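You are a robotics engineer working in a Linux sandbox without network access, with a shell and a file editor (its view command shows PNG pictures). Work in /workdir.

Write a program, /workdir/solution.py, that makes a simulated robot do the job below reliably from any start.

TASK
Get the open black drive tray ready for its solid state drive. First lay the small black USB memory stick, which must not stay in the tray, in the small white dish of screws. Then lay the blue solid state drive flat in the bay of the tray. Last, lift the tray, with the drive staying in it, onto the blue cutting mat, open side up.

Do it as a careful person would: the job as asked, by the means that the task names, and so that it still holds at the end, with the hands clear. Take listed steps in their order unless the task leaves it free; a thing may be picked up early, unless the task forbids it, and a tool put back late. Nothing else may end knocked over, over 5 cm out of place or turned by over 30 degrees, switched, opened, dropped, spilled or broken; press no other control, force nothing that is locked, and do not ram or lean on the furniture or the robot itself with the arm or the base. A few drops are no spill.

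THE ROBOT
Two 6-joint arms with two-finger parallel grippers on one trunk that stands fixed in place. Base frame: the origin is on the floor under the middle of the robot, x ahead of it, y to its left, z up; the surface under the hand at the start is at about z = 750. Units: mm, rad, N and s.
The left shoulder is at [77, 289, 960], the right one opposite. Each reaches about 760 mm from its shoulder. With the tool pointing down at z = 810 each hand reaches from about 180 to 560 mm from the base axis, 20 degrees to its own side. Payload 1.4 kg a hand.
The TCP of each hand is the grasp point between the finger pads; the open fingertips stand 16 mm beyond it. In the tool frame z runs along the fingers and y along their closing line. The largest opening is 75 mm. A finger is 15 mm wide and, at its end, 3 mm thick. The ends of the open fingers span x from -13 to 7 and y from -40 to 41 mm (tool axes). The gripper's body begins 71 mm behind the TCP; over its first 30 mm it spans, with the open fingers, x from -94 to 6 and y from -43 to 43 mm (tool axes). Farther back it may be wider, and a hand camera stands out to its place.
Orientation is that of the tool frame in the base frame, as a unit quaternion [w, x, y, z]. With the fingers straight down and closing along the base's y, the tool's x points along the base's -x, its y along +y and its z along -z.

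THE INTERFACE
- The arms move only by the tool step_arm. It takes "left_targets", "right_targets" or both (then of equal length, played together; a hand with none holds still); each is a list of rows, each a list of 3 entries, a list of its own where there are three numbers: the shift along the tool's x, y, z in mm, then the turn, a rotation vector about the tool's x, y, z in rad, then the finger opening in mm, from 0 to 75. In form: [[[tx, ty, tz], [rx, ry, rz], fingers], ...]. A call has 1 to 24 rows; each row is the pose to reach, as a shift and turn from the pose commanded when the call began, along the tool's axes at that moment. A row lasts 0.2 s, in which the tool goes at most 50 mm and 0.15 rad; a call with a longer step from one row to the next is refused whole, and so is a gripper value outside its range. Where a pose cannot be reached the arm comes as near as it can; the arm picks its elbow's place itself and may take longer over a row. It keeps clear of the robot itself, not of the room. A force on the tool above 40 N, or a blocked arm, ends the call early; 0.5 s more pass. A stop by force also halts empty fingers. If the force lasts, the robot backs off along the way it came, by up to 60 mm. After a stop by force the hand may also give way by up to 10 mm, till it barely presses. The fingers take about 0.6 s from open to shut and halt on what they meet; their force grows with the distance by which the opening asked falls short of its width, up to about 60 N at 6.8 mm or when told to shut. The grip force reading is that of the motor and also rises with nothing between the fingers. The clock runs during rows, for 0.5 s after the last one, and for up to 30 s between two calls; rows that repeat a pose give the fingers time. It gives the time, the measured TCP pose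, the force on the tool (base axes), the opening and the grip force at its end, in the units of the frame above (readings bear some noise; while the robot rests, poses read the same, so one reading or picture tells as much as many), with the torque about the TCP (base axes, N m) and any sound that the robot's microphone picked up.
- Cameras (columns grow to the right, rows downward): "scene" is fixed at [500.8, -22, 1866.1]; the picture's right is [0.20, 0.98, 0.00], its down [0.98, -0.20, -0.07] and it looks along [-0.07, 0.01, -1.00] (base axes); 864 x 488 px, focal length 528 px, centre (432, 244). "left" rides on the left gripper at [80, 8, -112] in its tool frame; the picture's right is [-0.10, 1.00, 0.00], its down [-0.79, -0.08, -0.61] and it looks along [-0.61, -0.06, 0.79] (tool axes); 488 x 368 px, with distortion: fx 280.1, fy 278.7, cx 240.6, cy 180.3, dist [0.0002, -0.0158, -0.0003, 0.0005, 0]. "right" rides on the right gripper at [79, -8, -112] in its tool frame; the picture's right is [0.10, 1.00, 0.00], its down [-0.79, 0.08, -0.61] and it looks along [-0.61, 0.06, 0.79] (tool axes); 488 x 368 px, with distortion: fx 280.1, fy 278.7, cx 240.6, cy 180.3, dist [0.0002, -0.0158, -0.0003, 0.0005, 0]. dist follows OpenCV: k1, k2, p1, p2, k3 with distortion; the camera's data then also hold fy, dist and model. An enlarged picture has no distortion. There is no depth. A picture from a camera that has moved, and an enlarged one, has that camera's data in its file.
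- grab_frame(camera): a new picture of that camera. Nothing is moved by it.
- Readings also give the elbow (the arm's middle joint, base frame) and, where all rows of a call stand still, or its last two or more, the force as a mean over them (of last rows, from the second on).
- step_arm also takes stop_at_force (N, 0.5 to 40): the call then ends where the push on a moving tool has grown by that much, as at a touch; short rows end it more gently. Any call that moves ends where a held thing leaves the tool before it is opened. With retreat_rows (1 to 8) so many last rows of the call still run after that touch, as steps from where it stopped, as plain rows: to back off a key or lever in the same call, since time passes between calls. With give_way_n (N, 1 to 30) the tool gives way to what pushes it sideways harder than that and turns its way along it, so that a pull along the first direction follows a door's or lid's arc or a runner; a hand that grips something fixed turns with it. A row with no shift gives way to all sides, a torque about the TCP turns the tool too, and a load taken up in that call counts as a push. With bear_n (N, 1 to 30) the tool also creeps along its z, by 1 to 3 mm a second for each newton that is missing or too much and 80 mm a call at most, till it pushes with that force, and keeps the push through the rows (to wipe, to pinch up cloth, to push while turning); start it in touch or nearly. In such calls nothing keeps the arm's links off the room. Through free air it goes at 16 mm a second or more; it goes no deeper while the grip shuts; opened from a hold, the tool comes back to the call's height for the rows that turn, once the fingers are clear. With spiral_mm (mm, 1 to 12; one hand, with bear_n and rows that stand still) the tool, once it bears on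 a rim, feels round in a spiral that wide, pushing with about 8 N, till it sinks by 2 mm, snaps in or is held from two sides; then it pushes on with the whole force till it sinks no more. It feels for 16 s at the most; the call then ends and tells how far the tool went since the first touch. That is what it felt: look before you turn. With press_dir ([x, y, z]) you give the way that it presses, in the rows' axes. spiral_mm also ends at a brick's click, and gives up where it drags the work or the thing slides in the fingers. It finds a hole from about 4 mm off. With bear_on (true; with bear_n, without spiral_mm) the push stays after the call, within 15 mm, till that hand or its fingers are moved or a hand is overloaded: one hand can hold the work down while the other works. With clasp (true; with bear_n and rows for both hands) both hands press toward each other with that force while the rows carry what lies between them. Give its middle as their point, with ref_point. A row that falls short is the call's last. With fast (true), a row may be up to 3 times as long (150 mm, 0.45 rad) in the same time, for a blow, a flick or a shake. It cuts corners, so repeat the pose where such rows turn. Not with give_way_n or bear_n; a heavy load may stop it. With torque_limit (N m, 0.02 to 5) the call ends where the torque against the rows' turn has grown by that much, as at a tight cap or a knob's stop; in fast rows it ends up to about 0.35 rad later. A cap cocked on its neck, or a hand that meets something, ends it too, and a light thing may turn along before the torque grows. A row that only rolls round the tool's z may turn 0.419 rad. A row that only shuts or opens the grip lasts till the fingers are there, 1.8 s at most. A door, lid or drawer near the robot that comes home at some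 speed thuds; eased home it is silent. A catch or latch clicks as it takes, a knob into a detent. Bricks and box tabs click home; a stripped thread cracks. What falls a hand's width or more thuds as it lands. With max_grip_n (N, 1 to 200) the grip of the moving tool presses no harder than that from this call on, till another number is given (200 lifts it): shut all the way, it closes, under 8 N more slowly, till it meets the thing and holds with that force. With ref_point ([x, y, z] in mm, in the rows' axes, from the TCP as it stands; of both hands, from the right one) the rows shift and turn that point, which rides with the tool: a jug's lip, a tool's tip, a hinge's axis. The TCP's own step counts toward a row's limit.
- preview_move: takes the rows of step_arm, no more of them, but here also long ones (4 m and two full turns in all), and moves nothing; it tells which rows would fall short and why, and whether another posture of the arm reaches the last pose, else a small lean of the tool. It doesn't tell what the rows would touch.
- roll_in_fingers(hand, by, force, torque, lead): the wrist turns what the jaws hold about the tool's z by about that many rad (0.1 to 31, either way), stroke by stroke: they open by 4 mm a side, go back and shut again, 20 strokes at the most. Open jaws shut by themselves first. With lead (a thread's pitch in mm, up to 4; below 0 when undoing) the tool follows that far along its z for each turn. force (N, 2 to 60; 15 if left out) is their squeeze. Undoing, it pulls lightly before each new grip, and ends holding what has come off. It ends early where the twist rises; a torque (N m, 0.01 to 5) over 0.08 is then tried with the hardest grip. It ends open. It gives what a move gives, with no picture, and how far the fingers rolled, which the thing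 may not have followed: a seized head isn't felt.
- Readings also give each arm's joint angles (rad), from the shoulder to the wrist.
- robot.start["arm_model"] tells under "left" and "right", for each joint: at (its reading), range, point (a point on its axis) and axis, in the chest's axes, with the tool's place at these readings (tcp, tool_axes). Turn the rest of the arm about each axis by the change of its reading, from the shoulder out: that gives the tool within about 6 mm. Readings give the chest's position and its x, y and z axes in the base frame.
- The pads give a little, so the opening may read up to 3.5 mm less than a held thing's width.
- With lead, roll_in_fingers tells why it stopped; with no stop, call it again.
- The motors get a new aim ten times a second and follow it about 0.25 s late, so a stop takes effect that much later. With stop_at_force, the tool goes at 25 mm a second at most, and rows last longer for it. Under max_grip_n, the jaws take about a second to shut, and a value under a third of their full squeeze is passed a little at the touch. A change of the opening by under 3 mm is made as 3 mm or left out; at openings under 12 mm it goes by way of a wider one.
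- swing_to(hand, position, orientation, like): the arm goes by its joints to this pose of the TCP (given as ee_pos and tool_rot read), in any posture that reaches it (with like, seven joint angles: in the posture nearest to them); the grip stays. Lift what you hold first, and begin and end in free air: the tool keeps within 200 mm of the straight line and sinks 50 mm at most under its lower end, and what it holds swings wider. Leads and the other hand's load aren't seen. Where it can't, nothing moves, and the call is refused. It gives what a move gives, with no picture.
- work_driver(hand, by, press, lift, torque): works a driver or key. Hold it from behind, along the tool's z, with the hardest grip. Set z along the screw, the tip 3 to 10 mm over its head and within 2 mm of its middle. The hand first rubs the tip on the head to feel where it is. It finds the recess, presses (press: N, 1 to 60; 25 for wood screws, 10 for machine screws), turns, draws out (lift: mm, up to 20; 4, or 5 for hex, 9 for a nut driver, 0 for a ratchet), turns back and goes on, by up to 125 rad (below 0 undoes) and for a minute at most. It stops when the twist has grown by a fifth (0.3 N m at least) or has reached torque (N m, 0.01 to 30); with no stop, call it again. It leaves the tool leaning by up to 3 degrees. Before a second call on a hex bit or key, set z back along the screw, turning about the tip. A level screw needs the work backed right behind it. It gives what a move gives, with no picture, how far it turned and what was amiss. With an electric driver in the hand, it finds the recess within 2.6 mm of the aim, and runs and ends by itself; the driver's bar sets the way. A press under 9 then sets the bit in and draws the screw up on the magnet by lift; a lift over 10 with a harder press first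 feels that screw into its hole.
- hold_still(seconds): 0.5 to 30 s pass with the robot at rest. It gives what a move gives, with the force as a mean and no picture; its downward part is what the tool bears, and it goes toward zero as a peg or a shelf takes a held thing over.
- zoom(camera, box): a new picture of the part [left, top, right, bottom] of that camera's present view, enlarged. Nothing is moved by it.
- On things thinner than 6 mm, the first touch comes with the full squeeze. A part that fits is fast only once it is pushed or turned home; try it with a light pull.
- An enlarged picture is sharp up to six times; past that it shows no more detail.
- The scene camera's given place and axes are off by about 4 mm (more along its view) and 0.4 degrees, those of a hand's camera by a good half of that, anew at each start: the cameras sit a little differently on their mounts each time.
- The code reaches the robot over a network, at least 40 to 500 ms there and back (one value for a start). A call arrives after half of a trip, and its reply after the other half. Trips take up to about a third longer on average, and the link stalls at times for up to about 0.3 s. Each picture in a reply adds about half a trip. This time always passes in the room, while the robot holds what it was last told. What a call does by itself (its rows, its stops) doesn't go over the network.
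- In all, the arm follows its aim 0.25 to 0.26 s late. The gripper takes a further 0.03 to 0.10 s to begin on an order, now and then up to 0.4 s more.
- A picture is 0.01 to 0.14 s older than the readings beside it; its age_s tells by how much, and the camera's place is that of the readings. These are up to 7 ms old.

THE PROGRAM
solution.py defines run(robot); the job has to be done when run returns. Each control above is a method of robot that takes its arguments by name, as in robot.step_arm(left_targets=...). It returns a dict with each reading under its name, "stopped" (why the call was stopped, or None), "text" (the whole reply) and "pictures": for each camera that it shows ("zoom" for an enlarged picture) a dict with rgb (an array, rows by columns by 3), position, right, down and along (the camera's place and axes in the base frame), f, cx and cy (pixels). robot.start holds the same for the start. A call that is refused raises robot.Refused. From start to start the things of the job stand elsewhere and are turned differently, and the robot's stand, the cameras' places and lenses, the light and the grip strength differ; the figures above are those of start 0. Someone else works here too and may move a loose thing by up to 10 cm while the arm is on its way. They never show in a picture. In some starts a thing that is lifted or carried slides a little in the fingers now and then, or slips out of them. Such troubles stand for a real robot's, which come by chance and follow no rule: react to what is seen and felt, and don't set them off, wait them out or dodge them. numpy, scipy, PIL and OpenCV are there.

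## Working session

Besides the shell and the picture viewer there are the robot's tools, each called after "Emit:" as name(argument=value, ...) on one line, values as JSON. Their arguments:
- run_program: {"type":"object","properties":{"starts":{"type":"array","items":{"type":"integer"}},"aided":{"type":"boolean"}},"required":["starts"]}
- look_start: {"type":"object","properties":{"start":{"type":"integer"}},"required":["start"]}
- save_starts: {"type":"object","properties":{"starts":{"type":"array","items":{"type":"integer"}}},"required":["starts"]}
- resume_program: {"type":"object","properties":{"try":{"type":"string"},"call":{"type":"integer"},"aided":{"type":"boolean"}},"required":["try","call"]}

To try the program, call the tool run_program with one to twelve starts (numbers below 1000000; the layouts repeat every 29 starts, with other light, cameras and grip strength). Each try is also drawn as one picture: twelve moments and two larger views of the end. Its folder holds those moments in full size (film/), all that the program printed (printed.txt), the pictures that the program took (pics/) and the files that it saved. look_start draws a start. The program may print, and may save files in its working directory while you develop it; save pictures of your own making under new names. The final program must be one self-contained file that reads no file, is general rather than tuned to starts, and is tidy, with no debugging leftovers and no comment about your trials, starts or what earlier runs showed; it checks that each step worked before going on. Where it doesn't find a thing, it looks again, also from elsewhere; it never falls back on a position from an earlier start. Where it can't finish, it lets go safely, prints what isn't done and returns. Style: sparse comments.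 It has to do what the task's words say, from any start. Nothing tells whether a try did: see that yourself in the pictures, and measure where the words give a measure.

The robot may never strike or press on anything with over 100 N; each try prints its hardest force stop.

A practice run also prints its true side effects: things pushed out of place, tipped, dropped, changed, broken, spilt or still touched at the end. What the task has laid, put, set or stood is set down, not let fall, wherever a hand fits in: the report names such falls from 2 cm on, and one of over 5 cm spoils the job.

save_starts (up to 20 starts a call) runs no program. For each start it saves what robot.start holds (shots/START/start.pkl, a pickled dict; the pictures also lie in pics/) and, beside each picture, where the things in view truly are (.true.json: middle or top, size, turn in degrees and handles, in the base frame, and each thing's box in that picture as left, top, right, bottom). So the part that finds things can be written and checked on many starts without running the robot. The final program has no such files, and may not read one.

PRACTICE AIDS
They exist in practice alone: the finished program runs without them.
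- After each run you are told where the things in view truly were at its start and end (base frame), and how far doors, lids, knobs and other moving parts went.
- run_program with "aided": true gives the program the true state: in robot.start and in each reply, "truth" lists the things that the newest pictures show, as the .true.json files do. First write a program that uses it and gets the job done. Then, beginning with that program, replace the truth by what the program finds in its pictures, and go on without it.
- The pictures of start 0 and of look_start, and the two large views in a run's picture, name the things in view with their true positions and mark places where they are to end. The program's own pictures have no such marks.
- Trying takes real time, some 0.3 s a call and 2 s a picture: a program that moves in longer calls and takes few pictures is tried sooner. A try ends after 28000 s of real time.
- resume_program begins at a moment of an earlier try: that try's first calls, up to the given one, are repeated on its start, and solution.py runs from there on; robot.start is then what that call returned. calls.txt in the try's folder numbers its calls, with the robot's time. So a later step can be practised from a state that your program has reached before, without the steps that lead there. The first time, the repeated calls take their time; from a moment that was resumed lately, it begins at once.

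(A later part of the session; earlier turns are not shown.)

View /workdir/dev/a.png

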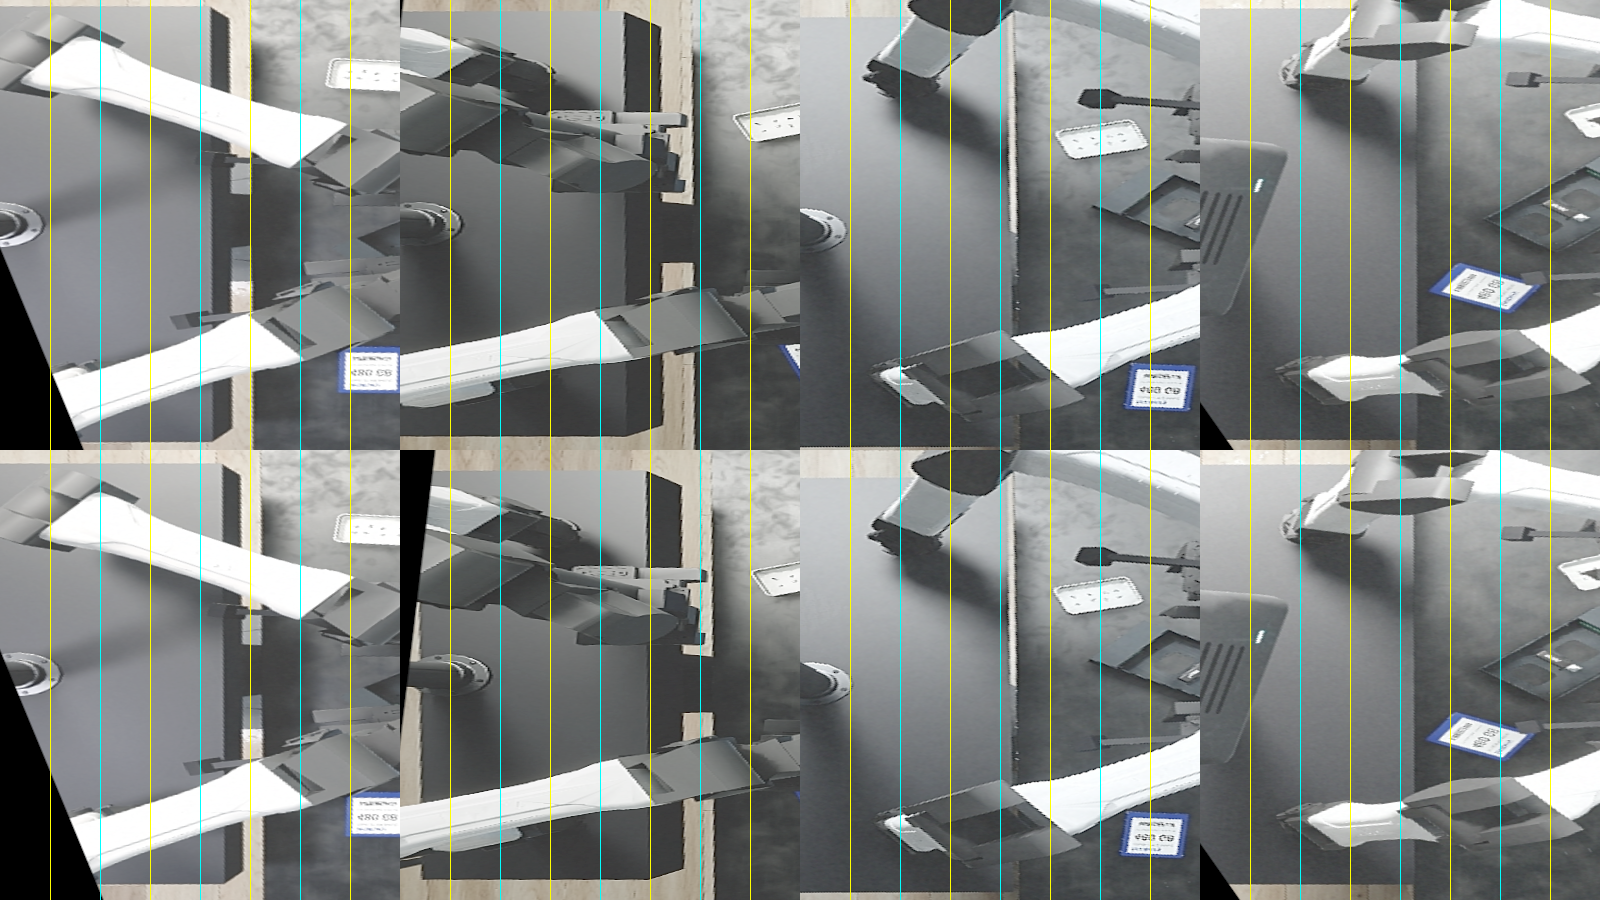

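```bash
cd /workdir; ls; ls dev; cat dev/kin.py dev/view.py
```

```text
dev
pics
runs
shots
solution.py
start0
a.png
b.png
c.png
collect_main.py
exp2.py
fing.pkl
fing.py
fing2.py
fits.pkl
h.png
kin.py
m0.png
m1.png
m2.png
m3.png
nom.pkl
shapes.py
t1.py
t1.txt
t2.py
t3.py
t4.py
t5.py
t6.py
t7.py
track.py
util.py
view.py
import numpy as np
import cv2

PI = np.pi


def rotv(v):
    return cv2.Rodrigues(np.asarray(v, float))[0]


def logm(R):
    w = np.array([R[2, 1] - R[1, 2], R[0, 2] - R[2, 0], R[1, 0] - R[0, 1]]) / 2
    s, c = np.linalg.norm(w), (np.trace(R) - 1) / 2
    if c < -0.99:
        return cv2.Rodrigues(np.ascontiguousarray(R))[0].ravel()
    return w if s < 1e-9 else w / s * np.arctan2(s, c)


def rz(a):
    return rotv([0, 0, a])


def pose(R=None, p=(0, 0, 0)):
    T = np.eye(4)
    if R is not None:
        T[:3, :3] = R
    T[:3, 3] = p
    return T


def inv(T):
    return pose(T[:3, :3].T, -T[:3, :3].T @ T[:3, 3])


def apply(T, P):
    return np.asarray(P, float) @ T[:3, :3].T + T[:3, 3]


def wrap(a):
    return (a + PI) % (2 * PI) - PI


def nearest_rotation(M):
    u, _, vt = np.linalg.svd(M)
    return u @ vt


def quat_pose(p, q):
    w, v = q[0], np.array(q[1:], float)
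    n = np.linalg.norm(v)
    return pose(rotv(v / max(n, 1e-9) * 2 * np.arctan2(n, w)), p)


def down(yaw, pitch=0.0):
    return rz(yaw) @ np.diag([-1.0, 1, -1]) @ rotv([0, -pitch, 0])


class Chain:
    MIDDLE = np.array([0, 0, PI / 2, 0, PI / 2, 0])

    def __init__(self, model, chest):
        use = [i for i, a in enumerate(model['axis']) if np.linalg.norm(a) > 0.5]
        self.use = use
        self.q0 = np.array(model['at'])[use]
        self.limits = np.array(model['range'])[use]
        self.points = np.array(model['point'])[use] + chest
        axes = np.array(model['axis'])[use]
        self.axes = axes / np.linalg.norm(axes, axis=1)[:, None]
        self.T0 = pose(nearest_rotation(np.array(model['tool_axes']).T), np.array(model['tcp']) + chest)
        T, p, a = self.fk(self.MIDDLE, True)
        self.base = p[0, :2]
        self.sign = np.sign([a[0, 2], a[4, 2], a[5, 0]])
        self.R0 = np.round(T[:3, :3])
        wrist = np.array([p[4, 0], p[4, 1], p[5, 2]])
        self.wrist = apply(inv(T), wrist)
        self.shoulder = np.array([p[1, 0] - p[0, 0], p[1, 2]])
        self.upper = p[2, 2] - p[1, 2]
        fore = p[3] - p[2]
        self.fore, self.crook = np.hypot(fore[0], fore[2]), np.arctan2(fore[2], fore[0])
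        self.hand = wrist[0] - p[3, 0]

    def fk(self, q, full=False):
        T, points, axes = np.eye(4), [], []
        for p, a, d in zip(self.points, self.axes, q - self.q0):
            points.append(apply(T, p))
            axes.append(T[:3, :3] @ a)
            R = rotv(a * d)
            T = T @ pose(R, p - R @ p)
        return (T @ self.T0, np.array(points), np.array(axes)) if full else T @ self.T0

    def ik(self, T):
        """Joint angles for a pose, and how far the nearest joint is from its end (below 0: out of reach)."""
        w = apply(T, self.wrist)
        dx, dy = w[:2] - self.base
        azimuth = np.arctan2(dy, dx)
        M = rz(-azimuth) @ T[:3, :3] @ self.R0.T
        dip = np.arctan2(-M[2, 0], M[0, 0])
        swing = np.arcsin(np.clip(M[1, 0], -1, 1))
        roll = np.arctan2(-M[1, 2], M[1, 1])
        r = np.hypot(dx, dy) - self.hand * np.cos(dip) - self.shoulder[0]
        h = w[2] + self.hand * np.sin(dip) - self.shoulder[1]
        c = (r * r + h * h - self.upper ** 2 - self.fore ** 2) / (2 * self.upper * self.fore)
        bend = np.arccos(np.clip(c, -1, 1))
        q2 = np.arctan2(r, h) - np.arctan2(self.fore * np.sin(bend), self.upper + self.fore * np.cos(bend))
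        q3 = bend + self.crook
        q = np.array([azimuth * self.sign[0], q2, q3, dip - q2 - q3 + PI / 2,
                      PI / 2 + swing * self.sign[1], roll * self.sign[2]])
        room = min((q - self.limits[:, 0]).min(), (self.limits[:, 1] - q).min(), bend - 0.3 if c < 1 else 0.7 - c)
        return q, room
from kin import *


class View:
    """A picture with its lens and its place (camera to base)."""

    def __init__(self, pic, T=None):
        self.rgb = np.ascontiguousarray(pic['rgb'])
        self.h, self.w = self.rgb.shape[:2]
        axes = np.array([pic['right'], pic['down'], pic['along']], float).T
        self.T = pose(nearest_rotation(axes), pic['position']) if T is None else T
        self.f = np.array([pic['f'], pic.get('fy', pic['f'])], float)
        self.c = np.array([pic['cx'], pic['cy']], float) - 0.5
        self.dist = np.array(pic.get('dist', np.zeros(5)), float)

    def pixels(self, C):
        z = np.maximum(C[..., 2], 1.0)
        x, y = np.clip(C[..., 0] / z, -1.6, 1.6), np.clip(C[..., 1] / z, -1.6, 1.6)
        if self.dist.any():
            k1, k2, p1, p2, k3 = self.dist
            r = x * x + y * y
            x, y = x * k + 2 * p1 * x * y + p2 * (r + 2 * x * x), y * k + 2 * p2 * x * y + p1 * (r + 2 * y * y)
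        return np.stack([x, y], -1) * self.f + self.c

    def project(self, P):
        return self.pixels(apply(inv(self.T), P))

    def on_plane(self, uv, z):
        xy = (np.asarray(uv, float) - self.c) / self.f
        d = np.concatenate([xy, np.ones_like(xy[..., :1])], -1) @ self.T[:3, :3].T
        return self.T[:3, 3] + d * ((z - self.T[2, 3]) / d[..., 2])[..., None]

    def plan(self, image, F, xs, ys, z=0.0):
        """The image as it lies on the plane z of frame F; rows follow ys, columns xs."""
        X, Y = np.meshgrid(xs, ys)
        uv = self.project(apply(F, np.stack([X, Y, np.full_like(X, z, dtype=float)], -1))).astype(np.float32)
        return cv2.remap(image, uv[..., 0], uv[..., 1], cv2.INTER_LINEAR)
```

```bash
cd /workdir; cat dev/shapes.py dev/track.py
```

```text
from view import *


def line(a, b, z, step=4.0):
    """Edge samples (point, normal) from a to b; the normal points to the right of the way."""
    a, b = np.array(a, float), np.array(b, float)
    length = np.linalg.norm(b - a)
    n = max(1, int(round(length / step)))
    d = (b - a) / length
    return np.array([[*(a + (b - a) * (k + 0.5) / n), z, d[1], -d[0], 0] for k in range(n)])


def ring(x0, x1, y0, y1, z, r=0.0, step=4.0):
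    """Samples round a rectangle with rounded corners; the normals point outward."""
    gap = max(r, 1.0)
    parts = []
    if x1 - x0 > 2 * gap + 1:
        parts += [line((x0 + gap, y0), (x1 - gap, y0), z, step), line((x1 - gap, y1), (x0 + gap, y1), z, step)]
    if y1 - y0 > 2 * gap + 1:
        parts += [line((x1, y0 + gap), (x1, y1 - gap), z, step), line((x0, y1 - gap), (x0, y0 + gap), z, step)]
    if r:
        n = max(1, int(round(r * PI / 2 / step)))
        for k, (x, y) in enumerate([(x1 - r, y1 - r), (x0 + r, y1 - r), (x0 + r, y0 + r), (x1 - r, y0 + r)]):
            for a in (k + (np.arange(n) + 0.5) / n) * PI / 2:
                parts.append([[x + r * np.cos(a), y + r * np.sin(a), z, np.cos(a), np.sin(a), 0]])
    return np.vstack(parts)


class Shape:
    """Edges of a thing that stands on z = 0.

    Each group is (samples, sign, channel): sign 1 is brighter inside, -1 darker, 0 either.
    Solids are boxes that hide edges; levels are the heights whose edges serve the first search.
    """

    def __init__(self, size, groups, solids, levels, period=2 * PI):
        self.size, self.solids, self.levels, self.period = np.array(size, float), np.array(solids, float), levels, period
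        samples = np.vstack([g[0] for g in groups])
        self.P, self.N = samples[:, :3], samples[:, 3:]
        self.D = np.cross([0, 0, 1.0], self.N)
        self.group = np.concatenate([np.full(len(g[0]), k) for k, g in enumerate(groups)])
        self.sign = np.array([g[1] for g in groups])[self.group]
        self.channel = np.array([g[2] for g in groups])[self.group]
        self.corners = np.array([[x / 2, y / 2, z] for x in (-1, 1) for y in (-1, 1) for z in (0, 1)]) * self.size

    def seen_from(self, eye):
        seen = np.ones(len(self.P), bool)
        ray = eye - self.P
        ray[np.abs(ray) < 1e-6] = 1e-6
        for box in self.solids:
            a, b = (box[0::2] + 0.25 - self.P) / ray, (box[1::2] - 0.25 - self.P) / ray
            seen &= np.maximum(np.minimum(a, b).max(1), 0) > np.maximum(a, b).min(1)
        return seen


GREY, BLUE, TINT = 0, 1, 2
FLOOR, RIM = 5.0, 31.0
TRAY = Shape((189, 106, RIM), [
    (line((-88, -52.8), (59, -52.8), RIM - 0.9), 1, GREY), (line((59, 52.8), (-88, 52.8), RIM - 0.9), 1, GREY),
    (line((59, -51.1), (-88, -51.1), RIM - 0.9), 1, GREY), (line((-88, 51.1), (59, 51.1), RIM - 0.9), 1, GREY),
    (line((-94.7, 52), (-94.7, -52), RIM + 0.6), 1, GREY), (line((-93.2, -50), (-93.2, 50), RIM + 0.6), 1, GREY),
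    (line((60.1, 50), (60.1, -50), RIM + 0.6, 3), 1, GREY), (line((94.3, -52), (94.3, 52), RIM + 0.6, 3), 0, GREY),
    (line((60, -52.8), (94, -52.8), RIM + 0.6, 3), 0, GREY), (line((94, 52.8), (60, 52.8), RIM + 0.6, 3), 0, GREY),
    (ring(-78, -42, -22.8, 23.3, FLOOR, 12, 3), 0, GREY), (ring(-7, 29, -22.8, 23.3, FLOOR, 12, 3), 0, GREY)],
    [(-88, 60, -52.8, -51.1, 0, RIM - 0.9), (-88, 60, 51.1, 52.8, 0, RIM - 0.9), (-94.7, -93.2, -53, 53, 0, RIM),
     (60.1, 94.3, -52.8, 52.8, 0, RIM)], (RIM, FLOOR))
DRIVE = Shape((100, 70, 7), [
    (ring(-50, 50, -35, 35, 6.8, 0, 3), 1, BLUE), (ring(-43.1, 37.1, -28.1, 28.1, 7.1, 0, 3), 1, GREY)], [], (7,))
DISH = Shape((90, 64, 13), [
    (ring(-44.6, 44.6, -31.6, 31.6, 13, 10.5, 3), 1, GREY), (ring(-42.9, 42.9, -29.9, 29.9, 12.8, 9, 3), -1, GREY)],
    [], (13,), PI)
STICK = Shape((58, 18, 9), [
    (ring(-29, 15.5, -8.6, 8.6, 7, 3, 2)[:, :], 0, GREY), (ring(15.5, 29, -6, 6, 6.7, 0, 1.5), 0, GREY)], [], (7,))
from shapes import *


def channels(view):
    if not hasattr(view, 'layers'):
        rgb = view.rgb.astype(np.float32)
        grey = rgb @ np.float32([0.35, 0.5, 0.15])
        tint = (rgb[..., 2] - rgb[..., 1]) / (rgb[..., 2] + rgb[..., 1] + 30)
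        view.layers = [np.log(grey + 25), np.log(rgb[..., 2] + 25), 2 * tint]
    return view.layers


def free_pixels(view, hulls):
    """Mask of the pixels that none of these convex bodies (points in the base frame) covers."""
    mask = np.ones((view.h, view.w), np.uint8)
    for P in hulls:
        cv2.fillConvexPoly(mask, cv2.convexHull(np.round(view.project(P)).astype(np.int32)), 0)
    mask[[0, -1]] = mask[:, [0, -1]] = 0
    return cv2.erode(mask, np.ones((7, 7), np.uint8))


def search(view, shape, F, reach, yaws, free, count=5, cell=2.0, blur=0.8):
    """Likely poses of a shape that stands on frame F's plane within reach (x, y) of its origin."""
    half = int(np.hypot(*shape.size[:2]) / 2 / cell) + 2
    nx, ny = (int(r / cell) + half for r in reach)
    xs, ys = ((np.arange(3 * (2 * n + 1)) - 3 * n - 1) * cell / 3 for n in (nx, ny))
    fields = []
    for z in shape.levels:
        plan = view.plan(cv2.GaussianBlur(channels(view)[shape.channel[0]], (0, 0), 0.8), F, xs, ys, z)
        gx, gy = cv2.Sobel(plan, -1, 1, 0) / 8, cv2.Sobel(plan, -1, 0, 1) / 8
        weight = cv2.erode(view.plan(free, F, xs, ys, z), None) / (gx * gx + gy * gy + (0.012 * cell) ** 2)
        for part in ((gx * gx - gy * gy) * weight, 2 * gx * gy * weight):
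            part = cv2.resize(part.astype(np.float32), (2 * nx + 1, 2 * ny + 1), interpolation=cv2.INTER_AREA)
            fields.append(cv2.GaussianBlur(part, (0, 0), blur))
    fields = np.dstack(fields)
    best, best_yaw = None, None
    peaks = []
    for yaw in yaws:
        R = rz(yaw)
        P, N = shape.P @ R.T, shape.N @ R.T
        template = np.zeros((2 * half + 1, 2 * half + 1, fields.shape[2]), np.float32)
        for k, z in enumerate(shape.levels):
            use = np.abs(P[:, 2] - z) < 1
            i, j = np.round(P[use, :2].T / cell).astype(int) + half
            np.add.at(template, (j, i, 2 * k), N[use, 0] ** 2 - N[use, 1] ** 2)
            np.add.at(template, (j, i, 2 * k + 1), 2 * N[use, 0] * N[use, 1])
        score = cv2.matchTemplate(fields, template, cv2.TM_CCORR) / len(P)
        for _ in range(3):
            _, top, _, (i, j) = cv2.minMaxLoc(score)
            peaks.append((top, (i + half - nx) * cell, (j + half - ny) * cell, yaw))
            cv2.circle(score, (i, j), int(8 / cell), -1, -1)
    found = []
    for peak in sorted(peaks, reverse=True):
        if all(np.hypot(peak[1] - o[1], peak[2] - o[2]) > 7 or abs(wrap(peak[3] - o[3])) > 0.15 for o in found):
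            found.append(peak)
            if len(found) == count:
                break
    return [F @ pose(rz(yaw), (x, y, 0)) for _, x, y, yaw in found]


def edge_offsets(view, uv, normal, sign, channel, span, keep=4):
    """For each sample: how far along its normal the strongest edges lie (pixels), and their strengths."""
    step = 0.5 if span < 8 else 1.0
    t = np.arange(-int(span / step) - 4, int(span / step) + 5) * step
    along = normal[:, ::-1] * [1, -1]
    profile = np.zeros((len(uv), len(t)), np.float32)
    for c in np.unique(channel):
        use = channel == c
        for s in (-2, -1, 0, 1, 2):
            Q = ((uv + along * s)[use, None] + normal[use, None] * t[:, None]).astype(np.float32)
            profile[use] += cv2.remap(channels(view)[c], Q[..., 0], Q[..., 1], cv2.INTER_LINEAR,
                                      borderMode=cv2.BORDER_REPLICATE) / 5
    slope = np.gradient(cv2.GaussianBlur(profile, (0, 1), 0.7 / step), step, axis=1)
    slope = np.where(sign[:, None] == 0, np.abs(slope), np.maximum(-slope * sign[:, None], 0))
    left, mid, right, t = slope[:, 2:-4], slope[:, 3:-3], slope[:, 4:-2], t[3:-3]
    peak = mid * ((mid >= left) & (mid > right))
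    offset = t + step * np.clip((left - right) / np.minimum(2 * (left - 2 * mid + right), -1e-9), -0.5, 0.5)
    order = np.argsort(-peak, axis=1)[:, :keep]
    peak, offset = np.take_along_axis(peak, order, 1), np.take_along_axis(offset, order, 1)
    return offset, peak ** 2 / (peak ** 2 + 0.015 ** 2) * np.sqrt(peak / (peak[:, :1] + 1e-6))


def solve_edges(A, offset, strength, slack, pull, width, starts):
    """The step x for which most samples meet an edge (A x = offset), sought from several guesses."""
    stiff = np.diag(slack ** -2)
    spread = np.linalg.cholesky(np.linalg.inv(A.T @ A / len(A) * 6 / (0.4 * width) ** 2 + stiff))
    x = np.random.default_rng(0).normal(size=(starts, A.shape[1])) @ spread.T
    x[0] = 0
    for sigma in np.geomspace(max(0.25 * width, 1.0), 0.9, 9):
        w = strength * np.exp(-0.5 * ((offset - (x @ A.T)[..., None]) / sigma) ** 2)
        w /= (w.sum(-1, keepdims=True) + 0.3) * (2.5 * sigma) ** 2
        H = (A.T * w.sum(-1)[:, None]) @ A + stiff
        x = np.linalg.solve(H, ((w * offset).sum(-1) @ A + stiff @ pull)[..., None])[..., 0]
    met = (strength * np.exp(-0.5 * ((offset - (x @ A.T)[..., None]) / 1.2) ** 2)).max(-1).mean(-1)
    k = np.argmax(met - 0.003 * (((x - pull) / slack) ** 2).sum(1))
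    return x[k], met[k]


def fit(view, shape, T, free, slack, spans=(9, 4, 2, 1.5)):
    """Moves a pose until the shape's edges lie on the picture's.

    slack is the expected error along and about the shape's own axes; spans are search widths in mm.
    Returns the pose, the share of the visible edges that were found, and the share of edges in view.
    """
    prior, slack = T, np.array(slack, float)
    quality, share = 0.0, 0.0
    for span in spans:
        C = inv(view.T) @ T
        seen = shape.seen_from(inv(C)[:3, 3])
        uv = view.pixels(apply(C, shape.P))
        i, j = np.clip(np.round(uv).astype(int), 0, [view.w - 1, view.h - 1]).T
        use = seen & (free[j, i] > 0)
        if use.sum() < 15:
            return T, 0.0, 0.0
        P, uv = shape.P[use], uv[use]
        J = np.stack([view.pixels(apply(C, P + e * 0.1)) - uv for e in np.eye(3)], -1) * 10
        normal = np.einsum('nij,nj->ni', J, shape.D[use])[:, ::-1] * [1, -1]
        outward = np.sign(np.einsum('ni,nij,nj->n', normal, J, shape.N[use]))
        normal *= (outward / (np.linalg.norm(normal, axis=1) + 1e-9))[:, None]
        g = np.einsum('ni,nij->nj', normal, J)
        A = np.hstack([g, np.cross(P, g)])
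        width = max(3.0, span * view.f[0] / C[2, 3])
        offset, strength = edge_offsets(view, uv, normal, shape.sign[use], shape.channel[use], width)
        E = inv(T) @ prior
        x, quality = solve_edges(A, offset, strength, slack, np.r_[E[:3, 3], logm(E[:3, :3])], width,
                                 24 if span > 3 else 1)
        T = T @ pose(rotv(x[3:]), x[:3])
        share = use.sum() / seen.sum()
        r = offset - (A @ x)[:, None]; k = (strength * np.exp(-r * r / 3)).argmax(1); n = np.arange(len(r))  # DEV
        fit.debug = (use, uv, normal, r[n, k], strength[n, k], g, A)  # DEV
    return T, quality, share
```

```bash
cd /workdir; cat dev/util.py dev/collect_main.py dev/t1.py; cat solution.py | tail -80
```

```text
import sys; sys.path.insert(0,'/workdir/dev')
import pickle, numpy as np, cv2, glob, os, json
np.set_printoptions(precision=2,suppress=True,linewidth=170)
def load(run): return pickle.load(open(f'/workdir/runs/{run}/log.pkl','rb'))
def pics(log, pat):
    out=[]
    for e in log:
        if e[0].startswith(pat) and e[1]['pictures']:
            out.append((e[0],e[1],list(e[1]['pictures'].values())[0]))
    return out
def sheet(ims, n, path, size=None):
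    if size is None: size=(max(i.shape[1] for i in ims),max(i.shape[0] for i in ims))
    o=[]
    for i in ims:
        s=min(size[0]/i.shape[1],size[1]/i.shape[0])
        if abs(s-1)>0.02: i=cv2.resize(i,None,fx=s,fy=s,interpolation=cv2.INTER_AREA if s<1 else cv2.INTER_CUBIC)
        c=np.zeros((size[1],size[0],3),np.uint8); i=i[:size[1],:size[0]]; c[:i.shape[0],:i.shape[1]]=i; o.append(c)
    while len(o)%n: o.append(np.zeros_like(o[0]))
    cv2.imwrite(path,np.vstack([np.hstack(o[k:k+n]) for k in range(0,len(o),n)])[:,:,::-1])
def grid(im,x0,y0,s):
    im=im.copy()
    for x in range(-100,101,10):
        u=int((x-x0)*s)
        if 0<=u<im.shape[1]: cv2.line(im,(u,0),(u,8),(255,255,0)); cv2.putText(im,str(x),(u-10,20),0,0.35,(255,255,0))
    for y in range(-100,101,10):
        v=int((y-y0)*s)
        if 0<=v<im.shape[0]: cv2.line(im,(0,v),(8,v),(255,255,0)); cv2.putText(im,str(y),(10,v+3),0,0.35,(255,255,0))
    return im
def truth(r): return {x['name']:x for x in r.get('truth',[]) if not (x['name']=='solid state drive' and x['centre'][0]>700 and x['centre'][1]>250)}
def truths(L):
    """accumulated truth for each log entry"""
    cur={}; out=[]
    for e in L:
        cur=dict(cur); cur.update(truth(e[1])); out.append(cur)
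    return out
def pics(log, pat):
    out=[]; T=truths(log)
    for e,t in zip(log,T):
        if e[0].startswith(pat) and e[1]['pictures']:
            r=dict(e[1]); r['T']=t
            out.append((e[0],r,list(e[1]['pictures'].values())[0]))
    return out
def draw(view, shape, T, scale=1, gamma=0.8):
    from view import inv
    im=(255*(view.rgb/255)**gamma).astype(np.uint8)
    im=cv2.resize(im,None,fx=scale,fy=scale,interpolation=cv2.INTER_CUBIC)
    C=inv(view.T)@T; seen=shape.seen_from(inv(C)[:3,3])
    from view import apply
    for u in view.pixels(apply(C,shape.P[seen])):
        cv2.circle(im,tuple(int(round(a*16)) for a in ((u+.5)*scale-.5)),12,(255,0,0),-1,cv2.LINE_AA,4)
    return im
def tpose(t):
    from view import pose,rz
    return pose(rz(np.radians(t['yaw'])),t['centre'][:2]+[t['foot_top_z'][0]])

import pickle
np.set_printoptions(precision=2, suppress=True, linewidth=160)
def run(robot):
    s = robot.start
    H = ('left','right')
    ch = {h: Chain(s['arm_model'][h], np.array(s['chest position'])) for h in H}
    cmd = {h: quat_pose(s[h+'_ee_pos'], s[h+'_tool_rot']) for h in H}
    grip = {'left':75,'right':75}
    log = []; last=[s]
    def rec(tag, r):
        log.append((tag, r, {h: cmd[h].copy() for h in H})); return r
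    def path(h, T, n=None):
        c = ch[h]; A = cmd[h]
        qa, qb = c.ik(A)[0], c.ik(T)[0]
        n = n or int(np.ceil(max(np.linalg.norm(T[:3,3]-A[:3,3])/30, np.abs(qa-qb).sum()/0.2, np.abs(qa-qb).max()/0.09, 1)))
        out=[]
        for k in range(1,n+1):
            t=k/n
            F = c.fk(qa+(qb-qa)*t); F[2,3] = A[2,3]+(T[2,3]-A[2,3])*t
            out.append(F)
        out[-1]=T
        return out
    def go(tag, h, T, g=None):
        if g is not None: grip[h]=g
        P = path(h,T)
        for k in range(0,len(P),24):
            rows=[]
            for F in P[k:k+24]:
                D = inv(cmd[h])@F
                rows.append([D[:3,3].tolist(), logm(D[:3,:3]).tolist(), grip[h]])
            r = robot.step_arm(**{h+'_targets':rows}); cmd[h]=F
            if r['stopped']: print(tag, r['stopped'])
        last[0]=r
        return rec(tag+':'+h, r)
    tr = {t['name']: t for t in s['truth']}
    park = {'left':pose(down(1.0),[230,500,980]), 'right':pose(down(-1.0),[230,-500,980])}
    for h in H: go('park',h,park[h])
    r = rec('scene', robot.grab_frame(camera='scene'))
    p = r['pictures']['scene']
    def proj(p, X):
        d = np.array(X)-p['position']
        return p['cx']+p['f']*d@p['right']/(d@p['along']), p['cy']+p['f']*d@p['down']/(d@p['along'])
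    for nm,w in (('enclosure tray',260),('enclosure tray',115),('solid state drive',110),('screw dish',110)):
        u,v = proj(p, tr[nm]['centre']); w = w*p['f']/(p['position'][2]-750)
        rec('sz:'+nm, robot.zoom(camera='scene', box=[max(0,int(u-w)),max(0,int(v-w)),min(864,int(u+w)),min(488,int(v+w))]))
    def best(h, c, yaws, dz, back=0):
        out=[]
        for yaw in yaws:
            for pitch in np.radians([0,10,20,30]):
                T = pose(down(yaw,pitch), c+[0,0,dz])@pose(None,[back,0,0])
                q,room = ch[h].ik(T)
                cam = apply(T,[80,0,-112])
                out.append((min(room,0.15)*10-pitch-0.1*abs(q[5])-(5 if cam[0]<190 else 0),yaw,pitch))
        return max(out)[1:]
    def views(tag,h,c,yaws,hs):
        yaw,pitch = best(h,c,yaws,100)
        go(tag+'_over',h,pose(down(yaw,pitch),c+[0,0,170])@pose(None,[25,0,0]))
        for dz,back in hs:
            go(tag,h,pose(down(yaw,pitch),c+[0,0,dz])@pose(None,[back,0,0]))
            rec('full:'+tag+':'+h, robot.grab_frame(camera=h))
            rec('zoom:'+tag+':'+h, robot.zoom(camera=h, box=[84,0,404,240]))
        go(tag+'_up',h,pose(down(yaw,pitch),c+[0,0,170]))
    m = np.array(tr['blue cutting mat']['top'])
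    for h in H:
        b = ch[h].base; d = m[:2]-b; yaw = np.arctan2(d[1],d[0])
        T = pose(down(yaw,np.radians(25)), np.r_[m[:2]-d/np.linalg.norm(d)*190, 880])
        go('mat',h,T)
        rec('full:mat:'+h, robot.grab_frame(camera=h))
        rec('zoom:mat:'+h, robot.zoom(camera=h, box=[130,90,350,255]))
        go('matshut',h,T,g=20); rec('wait',robot.hold_still(seconds=0.6))
        rec('zoom:mat20:'+h, robot.zoom(camera=h, box=[130,90,350,255]))
        go('matopen',h,T,g=75)
        def yw(n,off=0):
            a = np.radians(tr[n]['yaw'])+off; return [a,a+PI]
        if h=='left':
            views('ssd',h,np.array(tr['solid state drive']['centre']),yw('solid state drive'),[(120,25),(45,0)])
            views('bay',h,np.array(tr['black enclosure tray bay']['top']),yw('enclosure tray'),[(130,35),(65,0)])
        else:
            views('stick',h,np.array(tr['usb stick']['centre']),yw('usb stick'),[(130,25),(60,0)])
            views('dish',h,np.array(tr['screw dish']['centre']),yw('screw dish'),[(110,20),(50,0)])
        go('park',h,park[h])
    pickle.dump(log, open('log.pkl','wb'))
import sys,time; sys.path.insert(0,'/workdir/dev')
from util import *
from track import *
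nom=pickle.load(open('dev/nom.pkl','rb'))
def hulls(v,h,gap=75):
    Tt=v.T@inv(nom[h]); out=[]
    for sg in(-1,1):
        for part in ([(-6,0,18),(9,0,18),(9,5,18),(-27,0,-12),(9,0,-12),(9,10,-12)],[(-27,0,-12),(9,0,-12),(9,10,-12),(-50,0,-71),(9,0,-71),(9,36,-71)]):
            out.append(apply(Tt,[(x,sg*(gap/2+y+(2 if y else -3)),z) for x,y,z in part]))
    return out
ims=[]; res=[]
for s in range(1,7):
    L=load(f'004_start{s}')
    for pat,nm,shape in (('sz:encl','enclosure tray',TRAY),('zoom:bay','enclosure tray',TRAY),('zoom:stick','enclosure tray',TRAY),('zoom:ssd','solid state drive',DRIVE),('zoom:dish','screw dish',DISH)):
        for tag,r,p in pics(L,pat):
            v=View(p); Tt=tpose(r['T'][nm]); h=tag.split(':')[-1]
            hand=h in nom
            free=free_pixels(v,hulls(v,h) if hand else [])
            t0=time.time()
            F=pose(None,Tt[:3,3]); y=np.radians(r['T'][nm]['yaw'])
            yaws=(y+np.arange(-.3,.31,.05)) if hand else np.arange(0,2*PI,.05)
            c=search(v,shape,F,(50,50),yaws,free,count=4,blur=1.2 if hand else .8)
            t1=time.time()
            fs=[fit(v,shape,T,free,(10,10,10,.07,.07,.1) if hand else (10,10,4,.005,.005,.1)) for T in c]
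            k=int(np.argmax([f[1] for f in fs])); T,q,sh=fs[k]
            E=inv(Tt)@T
            print(s,tag[:16].ljust(16),k,'q',np.array([f[1] for f in fs]),'sh %.2f'%sh,E[:3,3].round(1),np.degrees(logm(E[:3,:3])).round(1),'%.2f %.2f'%(t1-t0,time.time()-t1))
            res.append((s,tag,nm,v,free,T,q))
pickle.dump(res,open('dev/fits.pkl','wb'))
        T, points, axes = np.eye(4), [], []
        for p, a, d in zip(self.points, self.axes, q - self.q0):
            points.append(apply(T, p))
            axes.append(T[:3, :3] @ a)
            R = rotv(a * d)
            T = T @ pose(R, p - R @ p)
        return (T @ self.T0, np.array(points), np.array(axes)) if full else T @ self.T0

    def ik(self, T):
        """Joint angles for a pose, and how far the nearest joint is from its end (below 0: out of reach)."""
        w = apply(T, self.wrist)
        dx, dy = w[:2] - self.base
        azimuth = np.arctan2(dy, dx)
        M = rz(-azimuth) @ T[:3, :3] @ self.R0.T
        dip = np.arctan2(-M[2, 0], M[0, 0])
        swing = np.arcsin(np.clip(M[1, 0], -1, 1))
        roll = np.arctan2(-M[1, 2], M[1, 1])
        r = np.hypot(dx, dy) - self.hand * np.cos(dip) - self.shoulder[0]
        h = w[2] + self.hand * np.sin(dip) - self.shoulder[1]
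        c = (r * r + h * h - self.upper ** 2 - self.fore ** 2) / (2 * self.upper * self.fore)
        bend = np.arccos(np.clip(c, -1, 1))
        q2 = np.arctan2(r, h) - np.arctan2(self.fore * np.sin(bend), self.upper + self.fore * np.cos(bend))
        q3 = bend + self.crook
        q = np.array([azimuth * self.sign[0], q2, q3, dip - q2 - q3 + PI / 2,
                      PI / 2 + swing * self.sign[1], roll * self.sign[2]])
        room = min((q - self.limits[:, 0]).min(), (self.limits[:, 1] - q).min(), bend - 0.3 if c < 1 else 0.7 - c)
        return q, room

import pickle
np.set_printoptions(precision=2, suppress=True, linewidth=160)
def run(robot):
    s = robot.start
    H = ('left','right')
    ch = {h: Chain(s['arm_model'][h], np.array(s['chest position'])) for h in H}
    cmd = {h: quat_pose(s[h+'_ee_pos'], s[h+'_tool_rot']) for h in H}
    grip = {'left':75,'right':75}
    log = []; last=[s]
    def rec(tag, r):
        log.append((tag, r, {h: cmd[h].copy() for h in H})); return r
    def path(h, T, n=None):
        c = ch[h]; A = cmd[h]
        qa, qb = c.ik(A)[0], c.ik(T)[0]
        n = n or int(np.ceil(max(np.linalg.norm(T[:3,3]-A[:3,3])/30, np.abs(qa-qb).sum()/0.2, np.abs(qa-qb).max()/0.09, 1)))
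        out=[]
        for k in range(1,n+1):
            t=k/n
            F = c.fk(qa+(qb-qa)*t); F[2,3] = A[2,3]+(T[2,3]-A[2,3])*t
            out.append(F)
        out[-1]=T
        return out
    def go(tag, h, T, g=None):
        if g is not None: grip[h]=g
        P = path(h,T)
        for k in range(0,len(P),24):
            rows=[]
            for F in P[k:k+24]:
                D = inv(cmd[h])@F
                rows.append([D[:3,3].tolist(), logm(D[:3,:3]).tolist(), grip[h]])
            r = robot.step_arm(**{h+'_targets':rows}); cmd[h]=F
            if r['stopped']: print(tag, r['stopped'])
        last[0]=r
        return rec(tag+':'+h, r)
    tr = {t['name']: t for t in s['truth']}
    park = {'left':pose(down(1.0),[230,500,980]), 'right':pose(down(-1.0),[230,-500,980])}
    for h in H: go('park',h,park[h])
    h='left'
    t=tr['solid state drive']; c=np.array(t['centre']); yaw=np.radians(t['yaw']); yaw=(yaw+PI/2+0.2)%PI-PI/2-0.2
    T=pose(down(yaw,0.15),c+[0,0,50])
    go('over',h,pose(None,[0,0,100])@T); go('near',h,T)
    def shot(): rec('zoom:ssd:left', robot.zoom(camera=h, box=[84,0,404,240]))
    shot()
    for ax in (2,0,1):
        for k,d in enumerate(list(range(0,9,2))+list(range(6,-9,-2))+list(range(-6,1,2))):
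            e=np.zeros(3); e[ax]=d
            go('step%d_%d'%(ax,d),h,pose(None,e)@T)
            if k%2==0: shot()
    for k in range(3):
        rec('wait:left',robot.hold_still(seconds=1))
    shot()
    pickle.dump(log, open('log.pkl','wb'))
```

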